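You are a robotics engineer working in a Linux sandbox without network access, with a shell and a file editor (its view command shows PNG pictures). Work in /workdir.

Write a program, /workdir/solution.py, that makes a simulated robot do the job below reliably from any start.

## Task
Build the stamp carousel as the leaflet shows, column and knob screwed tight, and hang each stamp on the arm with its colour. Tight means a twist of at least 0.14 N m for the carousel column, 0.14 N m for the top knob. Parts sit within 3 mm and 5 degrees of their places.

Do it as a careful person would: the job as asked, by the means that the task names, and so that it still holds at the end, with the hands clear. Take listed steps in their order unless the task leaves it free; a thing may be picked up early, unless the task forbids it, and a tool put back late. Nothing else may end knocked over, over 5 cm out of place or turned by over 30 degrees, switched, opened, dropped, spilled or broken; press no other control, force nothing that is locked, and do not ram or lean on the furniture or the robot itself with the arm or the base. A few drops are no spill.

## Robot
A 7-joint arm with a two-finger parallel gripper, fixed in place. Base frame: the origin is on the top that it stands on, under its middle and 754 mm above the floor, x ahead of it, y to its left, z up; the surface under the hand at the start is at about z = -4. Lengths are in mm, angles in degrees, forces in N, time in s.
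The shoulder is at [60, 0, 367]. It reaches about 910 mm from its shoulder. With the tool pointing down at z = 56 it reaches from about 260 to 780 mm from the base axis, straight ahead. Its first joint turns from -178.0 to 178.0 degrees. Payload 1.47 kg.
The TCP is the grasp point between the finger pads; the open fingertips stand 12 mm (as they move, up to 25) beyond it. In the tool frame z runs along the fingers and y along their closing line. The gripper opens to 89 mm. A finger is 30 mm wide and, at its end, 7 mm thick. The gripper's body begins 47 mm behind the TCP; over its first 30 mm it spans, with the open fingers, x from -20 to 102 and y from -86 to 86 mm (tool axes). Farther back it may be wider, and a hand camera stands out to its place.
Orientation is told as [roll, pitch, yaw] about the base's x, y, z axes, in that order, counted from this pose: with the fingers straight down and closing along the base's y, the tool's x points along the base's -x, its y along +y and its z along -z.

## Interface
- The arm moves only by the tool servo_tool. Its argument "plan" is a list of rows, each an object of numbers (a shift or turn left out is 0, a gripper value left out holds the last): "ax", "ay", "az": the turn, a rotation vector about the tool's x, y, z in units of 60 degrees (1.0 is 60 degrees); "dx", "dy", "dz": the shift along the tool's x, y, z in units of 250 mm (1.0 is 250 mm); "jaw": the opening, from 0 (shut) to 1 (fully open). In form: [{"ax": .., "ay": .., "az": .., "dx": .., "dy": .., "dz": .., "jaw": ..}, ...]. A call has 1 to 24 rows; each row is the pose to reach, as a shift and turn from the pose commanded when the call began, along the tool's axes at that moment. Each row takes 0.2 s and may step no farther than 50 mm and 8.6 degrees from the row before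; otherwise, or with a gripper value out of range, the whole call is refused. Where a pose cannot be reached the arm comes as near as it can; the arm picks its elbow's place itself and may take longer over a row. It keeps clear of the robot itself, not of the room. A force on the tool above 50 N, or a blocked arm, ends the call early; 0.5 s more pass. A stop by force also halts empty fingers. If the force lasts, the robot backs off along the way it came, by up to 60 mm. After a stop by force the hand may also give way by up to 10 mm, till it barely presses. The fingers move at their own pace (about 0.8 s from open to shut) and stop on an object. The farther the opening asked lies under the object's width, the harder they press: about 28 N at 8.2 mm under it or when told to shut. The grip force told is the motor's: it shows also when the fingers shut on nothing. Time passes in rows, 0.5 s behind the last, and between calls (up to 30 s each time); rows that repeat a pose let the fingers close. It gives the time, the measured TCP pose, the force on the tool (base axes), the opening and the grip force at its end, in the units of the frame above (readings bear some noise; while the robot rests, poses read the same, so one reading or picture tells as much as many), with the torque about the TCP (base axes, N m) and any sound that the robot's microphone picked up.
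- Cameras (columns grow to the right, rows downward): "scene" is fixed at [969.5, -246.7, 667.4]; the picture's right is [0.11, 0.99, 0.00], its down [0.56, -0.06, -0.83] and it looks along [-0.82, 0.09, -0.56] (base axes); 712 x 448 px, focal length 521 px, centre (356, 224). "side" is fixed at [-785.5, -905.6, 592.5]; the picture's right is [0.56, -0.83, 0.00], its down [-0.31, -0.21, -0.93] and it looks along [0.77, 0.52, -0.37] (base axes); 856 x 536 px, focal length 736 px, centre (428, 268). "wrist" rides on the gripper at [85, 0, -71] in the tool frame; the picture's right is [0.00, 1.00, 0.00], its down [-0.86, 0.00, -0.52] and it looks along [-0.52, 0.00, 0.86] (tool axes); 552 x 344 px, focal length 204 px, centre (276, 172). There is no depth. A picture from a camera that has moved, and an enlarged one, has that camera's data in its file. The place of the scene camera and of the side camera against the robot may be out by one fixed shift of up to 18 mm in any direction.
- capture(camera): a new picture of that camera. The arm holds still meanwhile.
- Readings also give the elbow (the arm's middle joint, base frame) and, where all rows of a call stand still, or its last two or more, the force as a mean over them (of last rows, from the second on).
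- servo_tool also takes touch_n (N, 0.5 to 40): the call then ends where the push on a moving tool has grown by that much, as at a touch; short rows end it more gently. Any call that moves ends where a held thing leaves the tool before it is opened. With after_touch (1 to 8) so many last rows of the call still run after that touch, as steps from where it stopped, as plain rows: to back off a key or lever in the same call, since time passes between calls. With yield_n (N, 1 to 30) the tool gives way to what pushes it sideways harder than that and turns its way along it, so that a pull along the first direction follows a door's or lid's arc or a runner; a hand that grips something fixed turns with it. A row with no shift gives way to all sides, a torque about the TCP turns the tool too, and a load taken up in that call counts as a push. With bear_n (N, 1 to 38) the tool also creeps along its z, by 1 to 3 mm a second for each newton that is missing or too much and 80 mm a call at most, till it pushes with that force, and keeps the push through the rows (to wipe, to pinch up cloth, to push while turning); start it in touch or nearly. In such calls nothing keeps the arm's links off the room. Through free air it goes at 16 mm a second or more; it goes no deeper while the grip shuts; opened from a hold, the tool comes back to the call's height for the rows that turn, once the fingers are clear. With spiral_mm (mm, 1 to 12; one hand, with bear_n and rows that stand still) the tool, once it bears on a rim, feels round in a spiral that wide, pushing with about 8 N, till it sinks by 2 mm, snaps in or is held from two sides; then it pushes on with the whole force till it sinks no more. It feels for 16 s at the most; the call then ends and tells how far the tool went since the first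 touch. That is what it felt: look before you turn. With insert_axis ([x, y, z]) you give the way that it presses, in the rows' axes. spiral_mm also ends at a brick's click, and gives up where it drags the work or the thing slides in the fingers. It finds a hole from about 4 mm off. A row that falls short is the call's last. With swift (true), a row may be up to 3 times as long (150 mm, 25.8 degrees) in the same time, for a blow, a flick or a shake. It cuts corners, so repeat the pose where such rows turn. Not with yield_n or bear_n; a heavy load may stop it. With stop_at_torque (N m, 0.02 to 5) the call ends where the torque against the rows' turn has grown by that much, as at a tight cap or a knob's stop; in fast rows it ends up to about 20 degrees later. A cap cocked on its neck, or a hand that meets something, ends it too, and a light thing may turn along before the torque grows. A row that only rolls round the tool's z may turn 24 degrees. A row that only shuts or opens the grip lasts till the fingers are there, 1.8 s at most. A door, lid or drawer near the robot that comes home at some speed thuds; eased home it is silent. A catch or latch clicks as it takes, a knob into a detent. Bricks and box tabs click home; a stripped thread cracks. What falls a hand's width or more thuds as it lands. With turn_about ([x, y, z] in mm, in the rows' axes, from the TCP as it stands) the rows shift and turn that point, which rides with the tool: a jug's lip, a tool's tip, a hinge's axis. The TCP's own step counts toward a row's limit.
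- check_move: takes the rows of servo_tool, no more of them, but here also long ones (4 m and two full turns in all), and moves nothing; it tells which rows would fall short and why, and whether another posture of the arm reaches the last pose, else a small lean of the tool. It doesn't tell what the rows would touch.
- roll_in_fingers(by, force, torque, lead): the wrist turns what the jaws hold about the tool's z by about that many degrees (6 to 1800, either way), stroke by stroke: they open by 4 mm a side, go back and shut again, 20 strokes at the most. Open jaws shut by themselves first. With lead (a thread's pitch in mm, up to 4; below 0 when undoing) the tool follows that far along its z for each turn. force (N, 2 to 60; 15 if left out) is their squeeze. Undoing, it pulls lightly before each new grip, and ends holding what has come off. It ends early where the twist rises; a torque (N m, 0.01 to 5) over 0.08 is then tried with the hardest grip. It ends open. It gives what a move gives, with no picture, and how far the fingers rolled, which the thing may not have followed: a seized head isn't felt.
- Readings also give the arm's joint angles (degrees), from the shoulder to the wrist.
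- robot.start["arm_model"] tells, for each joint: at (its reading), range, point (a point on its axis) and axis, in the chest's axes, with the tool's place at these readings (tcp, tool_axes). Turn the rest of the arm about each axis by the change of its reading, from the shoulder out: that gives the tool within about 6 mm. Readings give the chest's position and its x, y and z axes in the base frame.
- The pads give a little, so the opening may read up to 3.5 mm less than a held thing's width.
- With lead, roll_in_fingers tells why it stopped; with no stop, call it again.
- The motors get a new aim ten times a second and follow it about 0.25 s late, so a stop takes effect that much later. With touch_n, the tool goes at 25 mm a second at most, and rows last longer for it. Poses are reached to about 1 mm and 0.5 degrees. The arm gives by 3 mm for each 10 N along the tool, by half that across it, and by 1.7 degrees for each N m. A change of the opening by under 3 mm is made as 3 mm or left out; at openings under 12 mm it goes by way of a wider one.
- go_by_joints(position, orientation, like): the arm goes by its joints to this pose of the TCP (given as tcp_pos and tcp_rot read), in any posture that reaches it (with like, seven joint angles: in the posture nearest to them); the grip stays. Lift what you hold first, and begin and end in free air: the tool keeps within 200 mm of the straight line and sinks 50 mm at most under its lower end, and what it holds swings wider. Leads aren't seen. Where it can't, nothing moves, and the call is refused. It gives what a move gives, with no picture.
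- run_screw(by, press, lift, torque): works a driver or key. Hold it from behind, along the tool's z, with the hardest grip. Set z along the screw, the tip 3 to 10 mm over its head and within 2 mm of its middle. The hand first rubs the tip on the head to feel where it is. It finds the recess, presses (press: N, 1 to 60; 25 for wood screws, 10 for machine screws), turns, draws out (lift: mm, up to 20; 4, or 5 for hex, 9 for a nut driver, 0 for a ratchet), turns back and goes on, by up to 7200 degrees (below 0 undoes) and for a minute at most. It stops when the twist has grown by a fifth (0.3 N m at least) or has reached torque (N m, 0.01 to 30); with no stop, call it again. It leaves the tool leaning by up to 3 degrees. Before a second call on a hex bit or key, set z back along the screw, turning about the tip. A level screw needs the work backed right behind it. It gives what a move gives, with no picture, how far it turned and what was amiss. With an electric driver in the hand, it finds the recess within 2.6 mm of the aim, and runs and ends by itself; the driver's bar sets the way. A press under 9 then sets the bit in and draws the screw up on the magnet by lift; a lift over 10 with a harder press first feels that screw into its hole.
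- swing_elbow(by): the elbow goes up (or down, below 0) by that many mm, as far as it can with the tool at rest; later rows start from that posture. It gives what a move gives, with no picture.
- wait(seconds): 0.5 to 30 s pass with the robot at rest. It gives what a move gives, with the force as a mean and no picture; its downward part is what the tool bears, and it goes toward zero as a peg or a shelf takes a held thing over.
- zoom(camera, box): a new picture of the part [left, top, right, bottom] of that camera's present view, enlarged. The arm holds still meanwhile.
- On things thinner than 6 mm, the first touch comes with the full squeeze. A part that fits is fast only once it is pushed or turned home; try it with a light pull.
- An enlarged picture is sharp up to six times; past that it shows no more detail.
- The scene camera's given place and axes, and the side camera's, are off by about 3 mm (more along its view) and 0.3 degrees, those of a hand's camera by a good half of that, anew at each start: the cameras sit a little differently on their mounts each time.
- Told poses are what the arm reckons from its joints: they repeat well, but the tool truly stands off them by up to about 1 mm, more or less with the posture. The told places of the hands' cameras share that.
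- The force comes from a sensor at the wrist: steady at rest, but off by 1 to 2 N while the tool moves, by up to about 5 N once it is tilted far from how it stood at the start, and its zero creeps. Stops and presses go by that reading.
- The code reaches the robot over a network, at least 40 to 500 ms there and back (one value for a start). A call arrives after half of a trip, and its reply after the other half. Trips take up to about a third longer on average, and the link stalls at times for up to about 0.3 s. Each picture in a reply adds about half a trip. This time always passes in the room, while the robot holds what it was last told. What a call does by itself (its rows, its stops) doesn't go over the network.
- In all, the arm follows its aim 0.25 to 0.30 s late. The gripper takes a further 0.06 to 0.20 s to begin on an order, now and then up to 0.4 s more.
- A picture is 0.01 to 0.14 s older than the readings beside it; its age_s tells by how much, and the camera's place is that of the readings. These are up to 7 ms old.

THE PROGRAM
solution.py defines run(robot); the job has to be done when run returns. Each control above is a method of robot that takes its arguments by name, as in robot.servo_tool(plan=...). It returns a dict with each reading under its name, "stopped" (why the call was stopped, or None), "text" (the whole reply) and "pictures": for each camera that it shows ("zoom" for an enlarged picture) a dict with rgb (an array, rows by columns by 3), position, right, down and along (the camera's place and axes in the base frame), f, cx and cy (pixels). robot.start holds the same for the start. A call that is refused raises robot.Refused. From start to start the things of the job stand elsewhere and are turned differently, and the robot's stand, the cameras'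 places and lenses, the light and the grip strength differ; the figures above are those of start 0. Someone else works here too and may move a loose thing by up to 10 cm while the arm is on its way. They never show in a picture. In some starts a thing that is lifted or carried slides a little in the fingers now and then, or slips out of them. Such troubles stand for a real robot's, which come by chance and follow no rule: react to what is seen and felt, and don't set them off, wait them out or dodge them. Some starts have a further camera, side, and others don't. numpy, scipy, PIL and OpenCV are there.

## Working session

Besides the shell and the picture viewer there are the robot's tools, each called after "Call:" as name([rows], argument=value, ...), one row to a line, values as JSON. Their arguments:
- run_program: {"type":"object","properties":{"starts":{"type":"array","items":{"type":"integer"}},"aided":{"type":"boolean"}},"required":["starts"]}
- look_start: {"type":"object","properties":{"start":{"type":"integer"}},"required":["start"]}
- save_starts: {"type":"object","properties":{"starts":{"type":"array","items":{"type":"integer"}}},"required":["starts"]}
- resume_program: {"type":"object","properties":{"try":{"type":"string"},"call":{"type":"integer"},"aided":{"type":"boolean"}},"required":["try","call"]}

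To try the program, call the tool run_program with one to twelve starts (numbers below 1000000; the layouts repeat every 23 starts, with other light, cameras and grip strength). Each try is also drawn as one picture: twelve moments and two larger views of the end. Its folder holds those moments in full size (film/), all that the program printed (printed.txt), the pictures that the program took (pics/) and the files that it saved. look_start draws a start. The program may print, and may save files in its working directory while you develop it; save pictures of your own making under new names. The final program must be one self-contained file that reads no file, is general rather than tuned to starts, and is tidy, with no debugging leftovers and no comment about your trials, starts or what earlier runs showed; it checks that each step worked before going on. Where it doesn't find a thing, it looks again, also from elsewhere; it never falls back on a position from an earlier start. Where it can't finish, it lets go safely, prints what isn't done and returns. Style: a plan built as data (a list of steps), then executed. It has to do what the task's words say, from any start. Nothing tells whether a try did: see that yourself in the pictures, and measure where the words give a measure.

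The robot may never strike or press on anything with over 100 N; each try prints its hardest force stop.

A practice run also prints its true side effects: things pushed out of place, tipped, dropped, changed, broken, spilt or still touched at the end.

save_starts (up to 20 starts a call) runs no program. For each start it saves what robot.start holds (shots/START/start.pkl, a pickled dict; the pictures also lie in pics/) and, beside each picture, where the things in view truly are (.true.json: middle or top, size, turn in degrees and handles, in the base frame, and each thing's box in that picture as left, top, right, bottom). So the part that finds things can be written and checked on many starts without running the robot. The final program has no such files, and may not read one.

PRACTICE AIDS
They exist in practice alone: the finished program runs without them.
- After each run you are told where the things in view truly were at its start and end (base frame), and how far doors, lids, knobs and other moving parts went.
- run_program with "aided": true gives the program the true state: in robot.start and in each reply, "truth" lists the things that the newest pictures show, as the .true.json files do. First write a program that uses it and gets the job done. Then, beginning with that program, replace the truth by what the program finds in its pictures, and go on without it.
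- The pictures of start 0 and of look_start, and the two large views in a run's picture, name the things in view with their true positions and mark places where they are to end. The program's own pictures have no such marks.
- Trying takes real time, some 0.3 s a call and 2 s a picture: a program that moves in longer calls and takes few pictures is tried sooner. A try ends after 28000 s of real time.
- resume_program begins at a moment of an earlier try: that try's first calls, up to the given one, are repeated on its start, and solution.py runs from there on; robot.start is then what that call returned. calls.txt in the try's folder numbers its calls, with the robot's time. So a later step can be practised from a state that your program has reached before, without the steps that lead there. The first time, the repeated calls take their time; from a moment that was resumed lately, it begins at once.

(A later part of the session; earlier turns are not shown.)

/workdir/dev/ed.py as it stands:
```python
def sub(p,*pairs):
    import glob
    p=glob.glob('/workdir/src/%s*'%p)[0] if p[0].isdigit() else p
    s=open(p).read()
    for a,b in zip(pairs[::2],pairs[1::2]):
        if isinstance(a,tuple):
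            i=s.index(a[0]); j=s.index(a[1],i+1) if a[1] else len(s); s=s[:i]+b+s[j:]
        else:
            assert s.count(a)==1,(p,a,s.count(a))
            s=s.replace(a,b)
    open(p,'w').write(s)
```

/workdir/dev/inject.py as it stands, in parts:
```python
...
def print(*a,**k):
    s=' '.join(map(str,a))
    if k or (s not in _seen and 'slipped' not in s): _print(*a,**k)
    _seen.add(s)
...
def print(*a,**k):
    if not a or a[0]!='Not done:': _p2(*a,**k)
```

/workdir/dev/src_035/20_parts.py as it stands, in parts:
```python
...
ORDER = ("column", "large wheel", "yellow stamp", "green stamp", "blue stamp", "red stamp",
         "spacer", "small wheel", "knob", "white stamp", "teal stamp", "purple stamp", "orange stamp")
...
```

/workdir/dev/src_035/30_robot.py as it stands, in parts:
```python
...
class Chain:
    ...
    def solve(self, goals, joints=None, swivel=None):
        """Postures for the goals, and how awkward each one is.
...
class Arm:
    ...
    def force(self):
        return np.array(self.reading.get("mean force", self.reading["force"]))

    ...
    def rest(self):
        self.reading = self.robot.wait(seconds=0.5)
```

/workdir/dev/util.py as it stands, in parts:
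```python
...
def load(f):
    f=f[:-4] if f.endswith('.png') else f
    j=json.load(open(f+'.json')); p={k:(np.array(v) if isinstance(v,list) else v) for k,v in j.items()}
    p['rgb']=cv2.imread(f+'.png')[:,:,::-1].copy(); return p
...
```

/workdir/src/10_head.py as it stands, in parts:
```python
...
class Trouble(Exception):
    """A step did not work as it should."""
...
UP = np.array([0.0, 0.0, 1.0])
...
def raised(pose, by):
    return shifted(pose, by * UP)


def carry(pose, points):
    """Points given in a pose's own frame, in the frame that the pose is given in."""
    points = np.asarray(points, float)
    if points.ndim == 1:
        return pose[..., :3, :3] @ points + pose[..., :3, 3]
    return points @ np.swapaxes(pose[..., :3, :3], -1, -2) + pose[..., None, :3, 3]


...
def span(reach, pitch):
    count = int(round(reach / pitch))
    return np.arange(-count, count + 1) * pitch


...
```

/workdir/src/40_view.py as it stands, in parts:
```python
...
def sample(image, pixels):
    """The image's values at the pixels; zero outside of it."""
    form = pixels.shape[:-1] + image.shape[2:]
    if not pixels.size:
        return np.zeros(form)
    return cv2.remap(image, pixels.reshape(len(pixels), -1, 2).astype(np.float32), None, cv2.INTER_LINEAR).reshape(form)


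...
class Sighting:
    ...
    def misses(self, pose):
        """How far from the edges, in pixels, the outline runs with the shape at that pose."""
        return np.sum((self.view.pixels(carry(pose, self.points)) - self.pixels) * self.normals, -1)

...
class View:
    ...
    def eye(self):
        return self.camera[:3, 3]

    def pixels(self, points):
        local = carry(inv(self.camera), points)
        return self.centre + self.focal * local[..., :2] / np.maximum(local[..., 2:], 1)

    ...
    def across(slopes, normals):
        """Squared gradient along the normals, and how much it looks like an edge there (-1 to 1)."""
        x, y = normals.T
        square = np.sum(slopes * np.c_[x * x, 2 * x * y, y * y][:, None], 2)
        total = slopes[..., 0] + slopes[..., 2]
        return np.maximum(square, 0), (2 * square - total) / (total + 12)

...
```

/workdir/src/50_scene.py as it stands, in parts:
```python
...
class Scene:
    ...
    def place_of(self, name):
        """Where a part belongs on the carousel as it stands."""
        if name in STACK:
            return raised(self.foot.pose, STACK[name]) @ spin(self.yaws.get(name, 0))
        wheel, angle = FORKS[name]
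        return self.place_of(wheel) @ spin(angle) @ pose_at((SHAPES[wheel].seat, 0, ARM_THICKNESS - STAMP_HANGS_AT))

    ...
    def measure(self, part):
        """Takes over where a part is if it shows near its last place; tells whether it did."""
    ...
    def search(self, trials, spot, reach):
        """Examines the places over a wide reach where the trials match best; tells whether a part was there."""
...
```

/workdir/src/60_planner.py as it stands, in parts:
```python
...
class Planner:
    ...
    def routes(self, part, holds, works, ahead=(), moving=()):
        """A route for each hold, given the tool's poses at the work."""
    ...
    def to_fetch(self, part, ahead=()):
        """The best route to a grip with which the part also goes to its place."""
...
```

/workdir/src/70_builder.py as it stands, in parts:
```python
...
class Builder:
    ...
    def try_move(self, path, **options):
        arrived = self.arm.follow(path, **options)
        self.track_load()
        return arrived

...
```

Call:
run_program(starts=[200,209,212,213,214,215,216,217,218,219])

```text
start 200: the program ran to its end; ended at 1238 s after 650 calls; force stops 0; side effects: none; picture: runs/040_start200/film.png
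truly, at the start (base frame, mm): carousel foot middle [234.0, -108.0, 6.0], turned -74.0 degrees; spacer tube middle [264.0, 269.0, 40.0], turned -88.0 degrees; round stamp middle [42.0, -236.0, 25.0], turned 29.0 degrees; round stamp middle [390.0, -456.0, 25.0], turned -122.0 degrees; round stamp middle [9.0, -374.0, 25.0], turned -114.0 degrees; round stamp middle [281.0, -506.0, 25.0], turned 157.0 degrees; large wheel middle [252.0, 113.0, 3.0], turned -65.0 degrees; round stamp middle [142.0, -307.0, 25.0], turned 74.0 degrees; round stamp middle [399.0, -80.0, 25.0], turned 5.0 degrees; round stamp middle [287.0, -370.0, 25.0], turned 0.0 degrees; round stamp middle [227.0, -296.0, 25.0], turned -103.0 degrees; small wheel middle [341.0, -270.0, 3.0], turned -3.0 degrees; carousel column middle [204.0, 267.0, 104.0], turned -88.0 degrees; top knob middle [237.0, 324.0, 2.0], turned 83.0 degrees; leaflet middle [501.0, 167.0, 124.0], turned -88.0 degrees; peg board middle [264.0, 269.0, 7.0], turned -88.0 degrees
truly, at the end (base frame, mm): carousel foot middle [236.0, -107.0, 6.0], turned -77.0 degrees; spacer tube middle [236.0, -108.0, 145.0], turned 131.0 degrees; round stamp middle [228.0, -44.0, 78.0], turned 145.0 degrees; round stamp middle [172.0, -115.0, 77.0], turned -32.0 degrees; round stamp middle [243.0, -172.0, 77.0], turned 180.0 degrees; round stamp middle [299.0, -100.0, 78.0], turned 81.0 degrees; large wheel middle [236.0, -108.0, 98.0], turned 97.0 degrees; round stamp middle [231.0, -67.0, 172.0], turned 79.0 degrees; round stamp middle [195.0, -111.0, 171.0], turned 133.0 degrees; round stamp middle [240.0, -148.0, 172.0], turned -82.0 degrees; round stamp middle [275.0, -103.0, 172.0], turned -25.0 degrees; small wheel middle [235.0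, -107.0, 192.0], turned 96.0 degrees; carousel column middle [236.0, -107.0, 112.0], turned 60.0 degrees; top knob middle [236.0, -107.0, 215.0], turned 112.0 degrees
truly, parts that move: neighbouring cable flap turns from 0 (shut) to 105 (open) degrees: 96.6 at the start, 96.6 to 96.6 on the way, 96.6 at the end
screw on the knob - the knob has turned in the fingers

start 209: the program ran to its end; ended at 1032 s after 605 calls; force stops 0; side effects: none; picture: runs/040_start209/film.png
truly, at the start (base frame, mm): carousel foot middle [269.0, -98.0, 12.0], turned -85.0 degrees; spacer tube middle [168.0, 275.0, 46.0], turned -83.0 degrees; round stamp middle [210.0, -593.0, 31.0], turned 99.0 degrees; round stamp middle [169.0, -210.0, 31.0], turned -121.0 degrees; round stamp middle [82.0, -272.0, 31.0], turned -162.0 degrees; round stamp middle [267.0, -599.0, 31.0], turned -163.0 degrees; large wheel middle [216.0, 121.0, 9.0], turned -73.0 degrees; round stamp middle [237.0, -340.0, 31.0], turned -100.0 degrees; round stamp middle [386.0, -164.0, 31.0], turned -99.0 degrees; round stamp middle [309.0, -417.0, 31.0], turned 173.0 degrees; round stamp middle [319.0, -477.0, 31.0], turned 119.0 degrees; small wheel middle [351.0, -279.0, 9.0], turned -179.0 degrees; carousel column middle [108.0, 267.0, 110.0], turned -83.0 degrees; top knob middle [57.0, 285.0, 8.0], turned -37.0 degrees; neighbouring cable flap middle [583.0, -308.0, 37.0], turned to 90.8 degrees (shut 0.0, open 105.0); leaflet middle [479.0, 163.0, 130.0], turned -85.0 degrees
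truly, at the end (base frame, mm): carousel foot middle [269.0, -98.0, 12.0], turned -86.0 degrees; spacer tube middle [269.0, -98.0, 151.0], turned 108.0 degrees; round stamp middle [288.0, -160.0, 84.0], turned 13.0 degrees; round stamp middle [330.0, -79.0, 84.0], turned 59.0 degrees; round stamp middle [249.0, -37.0, 84.0], turned -43.0 degrees; round stamp middle [207.0, -118.0, 84.0], turned -38.0 degrees; large wheel middle [269.0, -99.0, 104.0], turned -72.0 degrees; round stamp middle [280.0, -137.0, 178.0], turned -86.0 degrees; round stamp middle [307.0, -87.0, 178.0], turned 72.0 degrees; round stamp middle [257.0, -60.0, 178.0], turned -135.0 degrees; round stamp middle [230.0, -110.0, 178.0], turned -80.0 degrees; small wheel middle [269.0, -99.0, 198.0], turned -74.0 degrees; carousel column middle [269.0, -98.0, 118.0], turned -52.0 degrees; top knob middle [269.0, -98.0, 221.0], turned -33.0 degrees
truly, parts that move: neighbouring cable flap turns from 0 (shut) to 105 (open) degrees: 90.8 at the start, 90.8 to 90.8 on the way, 90.8 at the end

start 212: the program ran to its end; ended at 1089 s after 657 calls; force stops 0; side effects: none; picture: runs/040_start212/film.png
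truly, at the start (base frame, mm): carousel foot middle [440.0, -70.0, 8.0], turned -149.0 degrees; spacer tube middle [725.0, 211.0, 42.0], turned -134.0 degrees; round stamp middle [219.0, -112.0, 28.0], turned -82.0 degrees; round stamp middle [-1.0, -198.0, 28.0], turned 108.0 degrees; round stamp middle [93.0, -194.0, 28.0], turned -155.0 degrees; round stamp middle [150.0, -159.0, 28.0], turned 65.0 degrees; large wheel middle [597.0, 52.0, 5.0], turned -134.0 degrees; round stamp middle [446.0, -213.0, 28.0], turned -165.0 degrees; round stamp middle [341.0, -183.0, 28.0], turned -1.0 degrees; round stamp middle [206.0, -225.0, 28.0], turned 81.0 degrees; round stamp middle [304.0, 7.0, 28.0], turned 61.0 degrees; small wheel middle [117.0, -302.0, 5.0], turned -143.0 degrees; carousel column middle [681.0, 253.0, 106.0], turned -134.0 degrees; top knob middle [813.0, 108.0, 5.0], turned 100.0 degrees; leaflet middle [782.0, -132.0, 127.0], turned -151.0 degrees; peg board middle [725.0, 211.0, 10.0], turned -134.0 degrees
truly, at the end (base frame, mm): carousel foot middle [441.0, -70.0, 8.0], turned -151.0 degrees; spacer tube middle [441.0, -70.0, 147.0], turned -28.0 degrees; round stamp middle [387.0, -105.0, 80.0], turned -143.0 degrees; round stamp middle [476.0, -123.0, 80.0], turned -154.0 degrees; round stamp middle [494.0, -34.0, 80.0], turned -71.0 degrees; round stamp middle [405.0, -16.0, 80.0], turned 171.0 degrees; large wheel middle [440.0, -70.0, 100.0], turned -146.0 degrees; round stamp middle [407.0, -92.0, 174.0], turned -162.0 degrees; round stamp middle [463.0, -103.0, 174.0], turned 40.0 degrees; round stamp middle [475.0, -47.0, 174.0], turned 176.0 degrees; round stamp middle [419.0, -36.0, 174.0], turned -29.0 degrees; small wheel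 middle [441.0, -70.0, 194.0], turned -147.0 degrees; carousel column middle [441.0, -70.0, 115.0], turned 126.0 degrees; top knob middle [441.0, -70.0, 217.0], turned 92.0 degrees
truly, parts that move: neighbouring cable flap turns from 0 (shut) to 105 (open) degrees: 100 at the start, 100 to 100 on the way, 100 at the end
hang the yellow stamp - the yellow stamp is not where it was
inspect the carousel - the wheels were out of line

start 213: the program ran to its end; ended at 918 s after 583 calls; force stops 0; side effects: none; picture: runs/040_start213/film.png
truly, at the start (base frame, mm): carousel foot middle [293.0, -125.0, 5.0], turned -57.0 degrees; spacer tube middle [232.0, 268.0, 39.0], turned -86.0 degrees; round stamp middle [451.0, -172.0, 25.0], turned 117.0 degrees; round stamp middle [236.0, -414.0, 25.0], turned -163.0 degrees; round stamp middle [345.0, -392.0, 25.0], turned -137.0 degrees; round stamp middle [302.0, -295.0, 25.0], turned -164.0 degrees; large wheel middle [251.0, 100.0, 2.0], turned -56.0 degrees; round stamp middle [217.0, -321.0, 25.0], turned -17.0 degrees; round stamp middle [377.0, -553.0, 25.0], turned -102.0 degrees; round stamp middle [376.0, -487.0, 25.0], turned 55.0 degrees; round stamp middle [487.0, -538.0, 25.0], turned -53.0 degrees; small wheel middle [454.0, -329.0, 2.0], turned -35.0 degrees; carousel column middle [172.0, 264.0, 104.0], turned -86.0 degrees; top knob middle [295.0, 360.0, 2.0], turned 116.0 degrees; neighbouring cable flap middle [646.0, -268.0, 31.0], turned to 92.1 degrees (shut 0.0, open 105.0)
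truly, at the end (base frame, mm): carousel foot middle [293.0, -127.0, 5.0], turned -57.0 degrees; spacer tube middle [293.0, -127.0, 144.0], turned -118.0 degrees; round stamp middle [356.0, -113.0, 77.0], turned -120.0 degrees; round stamp middle [280.0, -63.0, 77.0], turned -63.0 degrees; round stamp middle [230.0, -139.0, 77.0], turned -152.0 degrees; round stamp middle [306.0, -189.0, 77.0], turned -175.0 degrees; large wheel middle [293.0, -126.0, 97.0], turned 12.0 degrees; round stamp middle [332.0, -119.0, 171.0], turned 95.0 degrees; round stamp middle [286.0, -87.0, 171.0], turned 131.0 degrees; round stamp middle [253.0, -134.0, 171.0], turned 145.0 degrees; round stamp middle [300.0, -166.0, 171.0], turned 179.0 degrees; small wheel middle [293.0, -126.0, 191.0], turned 10.0 degrees; carousel column middle [293.0, -127.0, 112.0], turned 50.0 degrees; top knob middle [293.0, -127.0, 214.0], turned -61.0 degrees
truly, parts that move: neighbouring cable flap turns from 0 (shut) to 105 (open) degrees: 92.1 at the start, 92.1 to 92.1 on the way, 92.1 at the end

start 214: the program ran to its end; ended at 1015 s after 660 calls; force stops 0; side effects: none; picture: runs/040_start214/film.png
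truly, at the start (base frame, mm): carousel foot middle [298.0, -76.0, 5.0], turned -82.0 degrees; spacer tube middle [263.0, 301.0, 39.0], turned -79.0 degrees; round stamp middle [269.0, -272.0, 25.0], turned 133.0 degrees; round stamp middle [243.0, -534.0, 25.0], turned 151.0 degrees; round stamp middle [438.0, -493.0, 25.0], turned -152.0 degrees; round stamp middle [324.0, -375.0, 25.0], turned -146.0 degrees; large wheel middle [229.0, 138.0, 2.0], turned -63.0 degrees; round stamp middle [415.0, -369.0, 25.0], turned 151.0 degrees; round stamp middle [181.0, -133.0, 25.0], turned 4.0 degrees; round stamp middle [344.0, -221.0, 25.0], turned 42.0 degrees; round stamp middle [138.0, -269.0, 25.0], turned -146.0 degrees; small wheel middle [470.0, -231.0, 2.0], turned 58.0 degrees; carousel column middle [204.0, 290.0, 103.0], turned -79.0 degrees; top knob middle [114.0, 306.0, 2.0], turned 29.0 degrees; leaflet middle [487.0, 242.0, 124.0], turned -82.0 degrees; peg board middle [263.0, 301.0, 7.0], turned -79.0 degrees
truly, at the end (base frame, mm): carousel foot middle [297.0, -78.0, 5.0], turned -86.0 degrees; spacer tube middle [297.0, -78.0, 144.0], turned 102.0 degrees; round stamp middle [327.0, -21.0, 77.0], turned -92.0 degrees; round stamp middle [241.0, -48.0, 77.0], turned 166.0 degrees; round stamp middle [268.0, -135.0, 77.0], turned -88.0 degrees; round stamp middle [355.0, -108.0, 77.0], turned -129.0 degrees; large wheel middle [298.0, -78.0, 97.0], turned 62.0 degrees; round stamp middle [315.0, -42.0, 171.0], turned -123.0 degrees; round stamp middle [261.0, -60.0, 171.0], turned 26.0 degrees; round stamp middle [279.0, -114.0, 171.0], turned -26.0 degrees; round stamp middle [333.0, -96.0, 171.0], turned -85.0 degrees; small wheel middle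 [297.0, -78.0, 191.0], turned 63.0 degrees; carousel column middle [297.0, -78.0, 111.0], turned 98.0 degrees; top knob middle [297.0, -78.0, 214.0], turned 73.0 degrees
truly, parts that move: neighbouring cable flap turns from 0 (shut) to 105 (open) degrees: 92.1 at the start, 92.1 to 92.1 on the way, 92.1 at the end

start 215: the program ran to its end; ended at 1040 s after 605 calls; force stops 0; side effects: none; picture: runs/040_start215/film.png
truly, at the start (base frame, mm): carousel foot middle [330.0, 111.0, 10.0], turned -53.0 degrees; spacer tube middle [67.0, 337.0, 44.0], turned -63.0 degrees; round stamp middle [400.0, -149.0, 30.0], turned 122.0 degrees; round stamp middle [300.0, -54.0, 30.0], turned 5.0 degrees; round stamp middle [431.0, -205.0, 30.0], turned -52.0 degrees; round stamp middle [307.0, -137.0, 30.0], turned -117.0 degrees; large wheel middle [207.0, 249.0, 7.0], turned -42.0 degrees; round stamp middle [532.0, -231.0, 30.0], turned -32.0 degrees; round stamp middle [430.0, -300.0, 30.0], turned -167.0 degrees; round stamp middle [540.0, -357.0, 30.0], turned -31.0 degrees; round stamp middle [493.0, -257.0, 30.0], turned -70.0 degrees; small wheel middle [500.0, -88.0, 7.0], turned -65.0 degrees; carousel column middle [13.0, 310.0, 109.0], turned -63.0 degrees; top knob middle [130.0, 474.0, 7.0], turned -73.0 degrees
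truly, at the end (base frame, mm): carousel foot middle [332.0, 108.0, 10.0], turned -59.0 degrees; spacer tube middle [331.0, 108.0, 149.0], turned -123.0 degrees; round stamp middle [386.0, 73.0, 82.0], turned 74.0 degrees; round stamp middle [366.0, 162.0, 82.0], turned 120.0 degrees; round stamp middle [277.0, 142.0, 82.0], turned -16.0 degrees; round stamp middle [297.0, 53.0, 82.0], turned -44.0 degrees; large wheel middle [332.0, 108.0, 102.0], turned -33.0 degrees; round stamp middle [365.0, 85.0, 176.0], turned 102.0 degrees; round stamp middle [355.0, 141.0, 176.0], turned -84.0 degrees; round stamp middle [298.0, 131.0, 176.0], turned -113.0 degrees; round stamp middle [309.0, 74.0, 176.0], turned -73.0 degrees; small wheel middle [332.0, 108.0, 196.0], turned -35.0 degrees; carousel column middle [332.0, 108.0, 117.0], turned 114.0 degrees; top knob middle [332.0, 108.0, 219.0], turned -162.0 degrees
truly, parts that move: neighbouring cable flap turns from 0 (shut) to 105 (open) degrees: 95.6 at the start, 95.6 to 95.6 on the way, 95.6 at the end

start 216: the program ran to its end; ended at 1410 s after 740 calls; force stops 0; side effects: none; picture: runs/040_start216/film.png
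truly, at the start (base frame, mm): carousel foot middle [436.0, -194.0, 13.0], turned -53.0 degrees; spacer tube middle [226.0, 128.0, 47.0], turned -63.0 degrees; round stamp middle [658.0, -445.0, 33.0], turned 127.0 degrees; round stamp middle [470.0, -561.0, 33.0], turned 38.0 degrees; round stamp middle [736.0, -478.0, 33.0], turned -127.0 degrees; round stamp middle [635.0, -178.0, 33.0], turned 115.0 degrees; large wheel middle [272.0, -57.0, 10.0], turned -23.0 degrees; round stamp middle [584.0, -423.0, 33.0], turned -96.0 degrees; round stamp middle [345.0, -330.0, 33.0], turned 177.0 degrees; round stamp middle [482.0, -374.0, 33.0], turned 90.0 degrees; round stamp middle [728.0, -409.0, 33.0], turned 37.0 degrees; small wheel middle [672.0, -298.0, 10.0], turned 42.0 degrees; carousel column middle [172.0, 101.0, 111.0], turned -63.0 degrees; top knob middle [308.0, 201.0, 10.0], turned -128.0 degrees
truly, at the end (base frame, mm): carousel foot middle [437.0, -194.0, 13.0], turned -53.0 degrees; spacer tube middle [437.0, -194.0, 152.0], turned -141.0 degrees; round stamp middle [499.0, -178.0, 85.0], turned 37.0 degrees; round stamp middle [422.0, -131.0, 85.0], turned -82.0 degrees; round stamp middle [375.0, -208.0, 85.0], turned -29.0 degrees; round stamp middle [452.0, -256.0, 85.0], turned -172.0 degrees; large wheel middle [437.0, -193.0, 105.0], turned 14.0 degrees; round stamp middle [477.0, -185.0, 179.0], turned -61.0 degrees; round stamp middle [429.0, -154.0, 179.0], turned 158.0 degrees; round stamp middle [397.0, -202.0, 179.0], turned 135.0 degrees; round stamp middle [446.0, -233.0, 179.0], turned 167.0 degrees; small wheel middle [437.0, -193.0, 199.0], turned 12.0 degrees; carousel column middle [437.0, -194.0, 120.0], turned 108.0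 degrees; top knob middle [437.0, -194.0, 222.0], turned 99.0 degrees
truly, parts that move: neighbouring cable flap turns from 0 (shut) to 105 (open) degrees: 94.1 at the start, 94.1 to 94.1 on the way, 94.1 at the end
screw on the knob - stopped in row 14: the force on the tool changed by as much as was ask
screw on the knob - the knob is not where it was

start 217: the program ran to its end; ended at 1131 s after 665 calls; force stops 0; side effects: none; picture: runs/040_start217/film.png
truly, at the start (base frame, mm): carousel foot middle [240.0, -23.0, 5.0], turned -78.0 degrees; spacer tube middle [214.0, 340.0, 39.0], turned -83.0 degrees; round stamp middle [61.0, -216.0, 25.0], turned -122.0 degrees; round stamp middle [170.0, -244.0, 25.0], turned -71.0 degrees; round stamp middle [248.0, -265.0, 25.0], turned -111.0 degrees; round stamp middle [408.0, -475.0, 25.0], turned -144.0 degrees; large wheel middle [221.0, 179.0, 2.0], turned -62.0 degrees; round stamp middle [174.0, -145.0, 25.0], turned 133.0 degrees; round stamp middle [283.0, -389.0, 25.0], turned -66.0 degrees; round stamp middle [134.0, -331.0, 25.0], turned 42.0 degrees; round stamp middle [385.0, -305.0, 25.0], turned -114.0 degrees; small wheel middle [373.0, -193.0, 2.0], turned -62.0 degrees; carousel column middle [154.0, 333.0, 103.0], turned -83.0 degrees; top knob middle [318.0, 435.0, 2.0], turned -109.0 degrees; neighbouring cable flap middle [580.0, -231.0, 30.0], turned to 100.0 degrees (shut 0.0, open 105.0)
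truly, at the end (base frame, mm): carousel foot middle [241.0, -26.0, 5.0], turned -88.0 degrees; spacer tube middle [241.0, -26.0, 144.0], turned 177.0 degrees; round stamp middle [266.0, -85.0, 77.0], turned -72.0 degrees; round stamp middle [300.0, -1.0, 77.0], turned 11.0 degrees; round stamp middle [216.0, 33.0, 77.0], turned -29.0 degrees; round stamp middle [182.0, -51.0, 77.0], turned 53.0 degrees; large wheel middle [241.0, -26.0, 97.0], turned -67.0 degrees; round stamp middle [257.0, -63.0, 171.0], turned 102.0 degrees; round stamp middle [278.0, -10.0, 171.0], turned -2.0 degrees; round stamp middle [225.0, 11.0, 171.0], turned -22.0 degrees; round stamp middle [204.0, -42.0, 171.0], turned -10.0 degrees; small wheel middle [241.0, -26.0, 191.0], turned -67.0 degrees; carousel column middle [241.0, -26.0, 112.0], turned 76.0 degrees; top knob middle [241.0, -26.0, 214.0], turned 85.0 degrees
truly, parts that move: neighbouring cable flap turns from 0 (shut) to 105 (open) degrees: 100 at the start, 100 to 100 on the way, 100 at the end
inspect the carousel - the wheels were out of line

start 218: the program ran to its end; ended at 1123 s after 686 calls; force stops 0; side effects: none; picture: runs/040_start218/film.png
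truly, at the start (base frame, mm): carousel foot middle [203.0, -202.0, 4.0], turned -99.0 degrees; spacer tube middle [301.0, 171.0, 38.0], turned -95.0 degrees; round stamp middle [337.0, -199.0, 24.0], turned 151.0 degrees; round stamp middle [159.0, -544.0, 24.0], turned 29.0 degrees; round stamp middle [147.0, -349.0, 24.0], turned -52.0 degrees; round stamp middle [134.0, -634.0, 24.0], turned -118.0 degrees; large wheel middle [244.0, -1.0, 1.0], turned 148.0 degrees; round stamp middle [88.0, -558.0, 24.0], turned -151.0 degrees; round stamp middle [217.0, -621.0, 24.0], turned 166.0 degrees; round stamp middle [256.0, -532.0, 24.0], turned -80.0 degrees; round stamp middle [165.0, -409.0, 24.0], turned 82.0 degrees; small wheel middle [304.0, -428.0, 1.0], turned -101.0 degrees; carousel column middle [241.0, 176.0, 102.0], turned -95.0 degrees; top knob middle [288.0, 214.0, 7.0], turned 100.0 degrees; leaflet middle [522.0, -11.0, 123.0], turned -99.0 degrees; neighbouring cable flap middle [509.0, -494.0, 29.0], turned to 100.0 degrees (shut 0.0, open 105.0)
truly, at the end (base frame, mm): carousel foot middle [204.0, -203.0, 4.0], turned -100.0 degrees; spacer tube middle [204.0, -203.0, 143.0], turned 94.0 degrees; round stamp middle [267.0, -217.0, 76.0], turned -98.0 degrees; round stamp middle [219.0, -141.0, 76.0], turned 84.0 degrees; round stamp middle [142.0, -189.0, 76.0], turned -96.0 degrees; round stamp middle [190.0, -266.0, 76.0], turned 156.0 degrees; large wheel middle [204.0, -203.0, 96.0], turned -13.0 degrees; round stamp middle [243.0, -214.0, 170.0], turned -177.0 degrees; round stamp middle [215.0, -164.0, 170.0], turned -80.0 degrees; round stamp middle [166.0, -193.0, 170.0], turned 53.0 degrees; round stamp middle [193.0, -242.0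, 170.0], turned 59.0 degrees; small wheel middle [205.0, -203.0, 190.0], turned -16.0 degrees; carousel column middle [204.0, -203.0, 110.0], turned 34.0 degrees; top knob middle [204.0, -203.0, 213.0], turned 176.0 degrees
truly, parts that move: neighbouring cable flap turns from 0 (shut) to 105 (open) degrees: 100 at the start, 100 to 100 on the way, 100 at the end
screw on the column - the thread of the column has not caught
screw on the column - the thread of the column has not caught
hang the yellow stamp - the yellow stamp is not where it was

start 219: the program ran to its end; ended at 1038 s after 609 calls; force stops 0; side effects: none; picture: runs/040_start219/film.png
truly, at the start (base frame, mm): carousel foot middle [224.0, -160.0, 9.0], turned -101.0 degrees; spacer tube middle [247.0, 198.0, 43.0], turned -101.0 degrees; round stamp middle [-36.0, -391.0, 29.0], turned -76.0 degrees; round stamp middle [276.0, -479.0, 29.0], turned 45.0 degrees; round stamp middle [119.0, -525.0, 29.0], turned 166.0 degrees; round stamp middle [27.0, -383.0, 29.0], turned 157.0 degrees; large wheel middle [240.0, 36.0, 6.0], turned -77.0 degrees; round stamp middle [253.0, -553.0, 29.0], turned 28.0 degrees; round stamp middle [-142.0, -411.0, 29.0], turned 157.0 degrees; round stamp middle [140.0, -477.0, 29.0], turned -149.0 degrees; round stamp middle [15.0, -223.0, 29.0], turned 95.0 degrees; small wheel middle [231.0, -340.0, 6.0], turned -103.0 degrees; carousel column middle [188.0, 209.0, 108.0], turned -101.0 degrees; neighbouring cable flap middle [466.0, -452.0, 34.0], turned to 103.2 degrees (shut 0.0, open 105.0); leaflet middle [502.0, 64.0, 128.0], turned -105.0 degrees
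truly, at the end (base frame, mm): carousel foot middle [220.0, -163.0, 9.0], turned -128.0 degrees; spacer tube middle [220.0, -163.0, 148.0], turned 140.0 degrees; round stamp middle [238.0, -102.0, 81.0], turned -13.0 degrees; round stamp middle [159.0, -145.0, 81.0], turned 69.0 degrees; round stamp middle [202.0, -225.0, 81.0], turned 44.0 degrees; round stamp middle [282.0, -181.0, 81.0], turned 81.0 degrees; large wheel middle [220.0, -163.0, 101.0], turned 74.0 degrees; round stamp middle [233.0, -125.0, 175.0], turned 97.0 degrees; round stamp middle [182.0, -150.0, 175.0], turned 90.0 degrees; round stamp middle [207.0, -201.0, 175.0], turned 156.0 degrees; round stamp middle [258.0, -177.0, 175.0], turned 64.0 degrees; small wheel middle [220.0, -163.0, 195.0], turned 71.0 degrees; carousel column middle [220.0, -163.0, 116.0], turned -22.0 degrees; top knob middle [220.0, -163.0, 218.0], turned 91.0 degrees
truly, parts that move: neighbouring cable flap turns from 0 (shut) to 105 (open) degrees: 103.2 at the start, 103.2 to 103.2 on the way, 103.2 at the end
```

```bash
cd /workdir; cp -r src dev/src_040; for d in runs/040_*; do echo -n "${d##*start}"; grep -h -E "TWIST|heard" $d/log.txt | sed -E 's/.*TWIST \[ *0\. +0\. +/ [/; s/ +/ /g; s/0\././g' | tr -d '\n'; echo; done; grep -h "HOLD.*knob" runs/040_*/log.txt | sed -E 's/.*knob \[(.*)\] turn \[ *[^ ]+ +([^ ]+).* q ([0-9.]+).*/\2 \3;/' | tr '\n' ' '; echo; ./ll 040_start216 "STEP screw on knob" 42 100 "stamp" | sed 's/ F \(.*\) gap/ F\1 g/'
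```

```text
200 [.22 .22 .25] [.23 .15 .26 .26]
209 [.22 .24 .24] [.21 .24 .25]
212 [.2 .21 .24] [.21 .22 .25]
213 [.21 .24 .24] [.22 .22 .23]
214 [.16 .18 .23 .25] [.22 .24 .21]
215 [.21 .23 .23] [.16 .22 .21 .24]
216 [.2 .24 .25] [.18 .2 .2 ]
217 [.14 .18 .19 .23] [.17 .18 .11 .14 .09 .19 .22]
218 [.16 .19 .22 .23] [.23 .24 .25]
219 [.21 .21 .24] [.21 .2 .23]
-15.35 0.74; 7.95 0.67; 1.7 0.93; 0.19 0.94; -0.07 0.82; 0.81 0.67; 0.31 0.81; 0.23 0.74; -6.97 0.61; 7.44 0.80; 0.93 0.78; -0.67 0.67; 
STEP screw on knob
route knob cost 8.2 lean 10 [12. -20. 22. 135. 14. 55. 146.]
#482 [437,-193,347] F[0.1,0.2,0.1] g 38 
#483 [437,-193,347] F[0.03,0.29,0.3] g 88 
#484 go_by [382,256,344] F[-0.1,0.6,0.5] g 88 
#485 [382,256,343] F[-0.15,0.71,0.48] g 42 
#487 [306,199,88] F[-0.1,0.7,0.5] g 42 
fit #488 knob q 0.85 [308. 201 -2.1] tilt 0.0 yaw 0.0 
#489 [307,200,33] F[-0.5,0.9,1.8] g 42 {t6} STOP row 14: touch
TROUBLE row 14: touch
STEP screw on knob
route knob cost 15 lean 10 [37. -18. -1. 135. 5. 54. 154.]
#490 [382,254,344] F[0.2,0.9,0.5] g 42 
#491 [382,254,344] F[-0.09,0.72,0.44] g 88 
#492 go_by [382,256,343] F[0.0,0.8,0.5] g 88 
#493 [382,256,343] F[-0.01,0.77,0.52] g 41 
#495 [307,198,88] F[0.2,0.8,0.3] g 41 
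fit #496 knob q 0.07 [309 201 -0.7] tilt 0.0 yaw 0.0 
TROUBLE the knob is not where it was
STEP screw on knob
#497 [383,255,344] F[-0.1,0.8,0.2] g 41 
#498 [383,255,344] F[-0.27,0.86,0.45] g 88 
#499 go_by [354,239,439] F[-0.4,1.4,0.5] g 88 
examine knob [346. 173. -1.] 20
fit #502 knob q 0.92 [344 173 -3.1] tilt 0.0 yaw 0.0 
ENTER True ['knob']
route knob cost 9.3 lean 10 [59. -20. -22. 135. -16. 57. -134.]
#503 go_by [406,217,343] F[-0.3,0.7,0.3] g 88 
fit #504 knob q 0.89 [344 171 -3.7] tilt 0.0 yaw 0.0 
#505 [406,216,343] F[-0.25,0.66,0.31] g 42 
#507 [345,173,88] F[-0.3,0.8,0.5] g 42 
fit #508 knob q 0.88 [345. 172. -2.4] tilt 0.0 yaw 0.0 
#509 [344,172,27] F[-1.1,0.6,1.4] g 42 {t6} 
fit #510 knob q 0.89 [344 171 -1.9] tilt 0.1 yaw 0.0 
#511 [344,172,26] F[-0.24,0.61,0.69] g 27 
#512 [344,172,50] F[-0.3,0.5,0.2] g 27 
carry cost 4.8 h 23
#514 [405,-71,263] F[0.1,-0.6,0.7] g 27 
fit #515 knob q 0.78 [406 -71 233] tilt 0.7 yaw 49 
#517 [437,-192,260] F[0.4,-0.1,0.5] g 27 
fit #518 knob q 0.74 [437 -192 231] tilt 0.3 yaw 0.0 
HOLD knob [1.05 -0.04 -0.86] turn [0.04 0.23 -0.01] q 0.74 
```

```bash
cd /workdir; python - <<'E'
import glob,re,numpy as np,pickle
np.set_printoptions(precision=1,suppress=True)
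for d in sorted(glob.glob('runs/036_*')+glob.glob('runs/040_*')):
    L=open(d+'/log.txt').read().split('\n'); E={e[0]:e for e in pickle.load(open(d+'/err.pkl','rb'))}
    step=''
    for i,l in enumerate(L):
        if 'STEP' in l: step=l
        if 'PULL' in l and 'column' in step:
            g=lambda s:(int(re.search(r'#(\d+)',s).group(1)),*[np.array(eval(x)) for x in re.findall(r'\[.*?\]',s)[:3]])
            t,p=g(L[i-5]),g(L[i-4]); e=E[p[0]]
            print(d[-3:],'pull %.1f h %.1f'%(float(l.split()[2]),float(l.split()[4])),'moved',p[1]-t[1],'F',p[2],'off',(e[2]-e[1])[:3,3],'j4',p[3][3],'dj3',p[3][2]-t[3][2])
E
```

```text
200 pull 10.8 h 2.5 moved [ 0.7  0.5 -0.4] F [-5.   2.3  4.1] off [0.3 1.  1.4] j4 176 dj3 21
201 pull 5.8 h 2.9 moved [ 1.9  2.3 -0.3] F [0.4 0.  3.5] off [0.6 0.2 1.5] j4 164 dj3 22
202 pull 6.6 h 2.8 moved [0.7 0.  0.1] F [1.8 4.8 2.4] off [ 0.2 -0.2  1.9] j4 174 dj3 23
203 pull 5.8 h 2.3 moved [ 1.5  0.1 -0.5] F [ 3.4 -0.9  1.3] off [ 1.2 -0.1  1.3] j4 161 dj3 19
204 pull 0.2 h 3.8 moved [-0.8  0.7 -1.7] F [ 0.1 -0.2 -1.2] off [-0.3 -0.   0.1] j4 169 dj3 22
204 pull 9.6 h 3.5 moved [ 2.7  2.7 -0.2] F [-5.9  2.7  4. ] off [0.5 1.2 1.6] j4 169 dj3 23
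205 pull 6.2 h 4.5 moved [ 1.5  0.5 -0.1] F [-4.7 -2.9  3.5] off [-0.5 -0.1  1.7] j4 165 dj3 16
206 pull 0.0 h 3.9 moved [-1.2  0.2 -1.8] F [-0.3  0.1 -1.2] off [-0.3 -0.1  0. ] j4 177 dj3 22
206 pull 10.4 h 2.7 moved [-1.5  1.8 -0.3] F [-5.3  0.3  4.8] off [-0.7  0.5  1.5] j4 177 dj3 21
207 pull 6.3 h 4.1 moved [ 0.6  0.4 -0.1] F [-5.  -4.   2.5] off [-1.  -0.6  1.7] j4 172 dj3 22
208 pull 4.9 h 2.9 moved [-0.5 -0.6 -0.2] F [-3.3 -3.6  3.1] off [-0.1 -0.8  1.6] j4 166 dj3 21
209 pull 10.1 h 2.8 moved [ 1.   0.8 -0.3] F [-5.   0.7  4.8] off [-0.3  0.1  1.5] j4 172 dj3 24
210 pull 4.8 h 2.7 moved [-0.9 -0.5 -0.5] F [ 1.5 -1.5  2.6] off [ 0.3 -0.3  1.3] j4 167 dj3 20
211 pull 9.9 h 2.1 moved [ 0.2 -0.4 -0.4] F [-0.7  0.4  3.4] off [0.6 0.3 1.4] j4 153 dj3 17
200 pull 10.3 h 2.7 moved [-0.2 -1.1 -0.5] F [-4.3  2.   4.4] off [0.  0.4 1.3] j4 176 dj3 20
209 pull 10.5 h 3.3 moved [-0.9 -2.1 -0.5] F [-5.7  0.4  4.5] off [ 0.3 -0.5  1.3] j4 172 dj3 22
212 pull 4.9 h 2.7 moved [ 0.   0.9 -0.4] F [0.2 2.2 2.9] off [0.3 0.4 1.4] j4 145 dj3 6
213 pull 10.1 h 2.3 moved [ 1.3  1.6 -0.4] F [-1.2  0.6  2.9] off [0.5 0.8 1.4] j4 167 dj3 21
214 pull 6.3 h 2.9 moved [ 0.4  0.8 -0.5] F [ 1.  -4.5  1.5] off [ 0.6 -0.2  1.3] j4 170 dj3 22
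215 pull 10.1 h 1.2 moved [-1.5  2.1 -0.6] F [-1.3 -0.2  2.6] off [-0.3  0.9  1.2] j4 162 dj3 19
216 pull 10.2 h 3.2 moved [-0.3 -1.5  0. ] F [-1.1  1.9  3.2] off [ 0.1 -0.1  1.8] j4 129 dj3 -7
217 pull 7.8 h 3.0 moved [ 0.7 -0.6 -0.4] F [-0.4  5.8  2.3] off [0.4 0.2 1.4] j4 175 dj3 10
218 pull 0.0 h 4.7 moved [-1.5 -0.2 -2.4] F [-0.2  0.2 -1.5] off [ 0.2 -0.  -0.4] j4 169 dj3 20
218 pull -0.1 h 4.3 moved [-2.2 -0.2 -2.7] F [-0.3  0.2 -1.4] off [ 0.  -0.2 -0.6] j4 169 dj3 21
218 pull 10.8 h 2.7 moved [-0.5  0.2 -0.2] F [-3.9 -1.9  2.7] off [ 0.4 -0.2  1.6] j4 167 dj3 22
219 pull 11.3 h 3.0 moved [-1.2 -0.8  0. ] F [-5.2 -1.9  2.5] off [ 0.1 -0.3  1.8] j4 172 dj3 20
```

```bash
cd /workdir/dev; python - <<'E'
from ed import sub
sub('50',"KNOB_IN_FINGERS = np.array([3, 0.4, 4, 0.5, 3, 1.5])  # its outline is too round to tell a larger turn","KNOB_IN_FINGERS = np.array([3, 0.4, 4, 0.5, 1, 1.5])  # its outline is too round to tell a turn")
sub('70',('''            self.arm.rest()
            hanging''',"            self.try_move(axis @ spin"),'''            hanging, axis = self.bear_on(raised(on_stud, -5)), self.scene.place_of(name)
            pressed = raised(on_stud, (self.arm.aim - on_stud)[2, 3])
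''',
'''    def let_go(self, rest=None):''','''    def bear_on(self, lowest):
        """Lowers the load until it bears lightly on something; gives the upward force from before."""
        self.arm.rest()
        hanging = self.arm.force[2]
        while self.arm.aim[2, 3] > lowest[2, 3] and not self.try_move([lowest], pace=1, touch_n=3):
            self.try_move([raised(self.arm.aim, -1.8)])
            if self.arm.force[2] > hanging + 2:
                return hanging
        raise Trouble(f"the {self.load.name} met nothing")

    def let_go(self, rest=None):''')
E
cd ..; grep -n '.\{121,\}' src/*.py | grep -v '#DEV'
```

```text
src/40_view.py:164:            square, likeness = self.across(sample(slopes, pixels[:, None] + offsets[:, None] * normals[:, None]), normals)
src/40_view.py:175:                step -= np.linalg.solve(jacobian * weights @ jacobian.T + np.eye(6), jacobian @ (weights * misses[0]) + step)
src/40_view.py:208:        places = np.dstack(np.broadcast_arrays(self.eye[0] + across[:, None], self.eye[1] + across, level + sign.height))
src/50_scene.py:275:        scores = np.max([view.scores(shape, shifted(stances, spot), shifts, None, 2).max(0) for shape, stances in trials], 0)
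src/60_planner.py:271:        costs = self.crowding(part, holds, ways, (carousel[:0], points)) + (ways - leads[:, -1:])[..., 2, 3].mean(1) / 60
src/60_planner.py:435:            costs[yaw + turn] = bound * abs(turn) / 10 + routes[0].cost + sum(min(route.cost, 20) for route in routes[1:])
src/70_builder.py:164:        """Sees where the carousel stands, by the gauges, and that the parts are on it, as far as any view shows them."""
src/70_builder.py:200:            if self.scene.measure(part) and norm(carry(part.pose - grip @ inv(self.hold), carry(self.hold, 20 * UP))[:2]) < 6:
```

```bash
cd /workdir/dev; python - <<'E'
from ed import sub
sub('40',"            square, likeness = self.across(sample(slopes, pixels[:, None] + offsets[:, None] * normals[:, None]), normals)\n",
"            probes = pixels[:, None] + offsets[:, None] * normals[:, None]\n            square, likeness = self.across(sample(slopes, probes), normals)\n",
"                step -= np.linalg.solve(jacobian * weights @ jacobian.T + np.eye(6), jacobian @ (weights * misses[0]) + step)\n",
"                weighted = jacobian * weights\n                step -= np.linalg.solve(weighted @ jacobian.T + np.eye(6), weighted @ misses[0] + step)\n",
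"        across = span(560, pitch)\n        places = np.dstack(np.broadcast_arrays(self.eye[0] + across[:, None], self.eye[1] + across, level + sign.height))\n",
"        x, y = self.eye[:2, None] + span(560, pitch)\n        places = np.dstack(np.broadcast_arrays(x[:, None], y, level + sign.height))\n")
sub('50',"None, 2).max(0) for shape, stances in trials], 0)","None, 2).max(0)\n                         for shape, stances in trials], 0)")
sub('60',"(carousel[:0], points)) + (ways - leads","(carousel[:0], points))\n        costs += (ways - leads",
"            routes = [self.to_fetch(scene.parts[wheel], ORDER[:ORDER.index(wheel)]) for wheel in loose]\n            costs[yaw + turn] = bound * abs(turn) / 10 + routes[0].cost + sum(min(route.cost, 20) for route in routes[1:])\n",
"            now, *later = (self.to_fetch(scene.parts[wheel], ORDER[:ORDER.index(wheel)]).cost for wheel in loose)\n            costs[yaw + turn] = bound * abs(turn) / 10 + now + min(sum(later), 20)\n")
sub('70','"""Sees where the carousel stands, by the gauges, and that the parts are on it, as far as any view shows them."""','"""Sees by the gauges where the carousel stands, and that those parts that can be seen are on it."""',
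"            if self.scene.measure(part) and norm(carry(part.pose - grip @ inv(self.hold), carry(self.hold, 20 * UP))[:2]) < 6:\n",
"            if self.scene.measure(part) and norm(carry(part.pose @ self.hold - grip, 20 * UP)[:2]) < 6:\n")
E
python show.py 035_start163 357 035_start154 482
```

```text
(no output)
```

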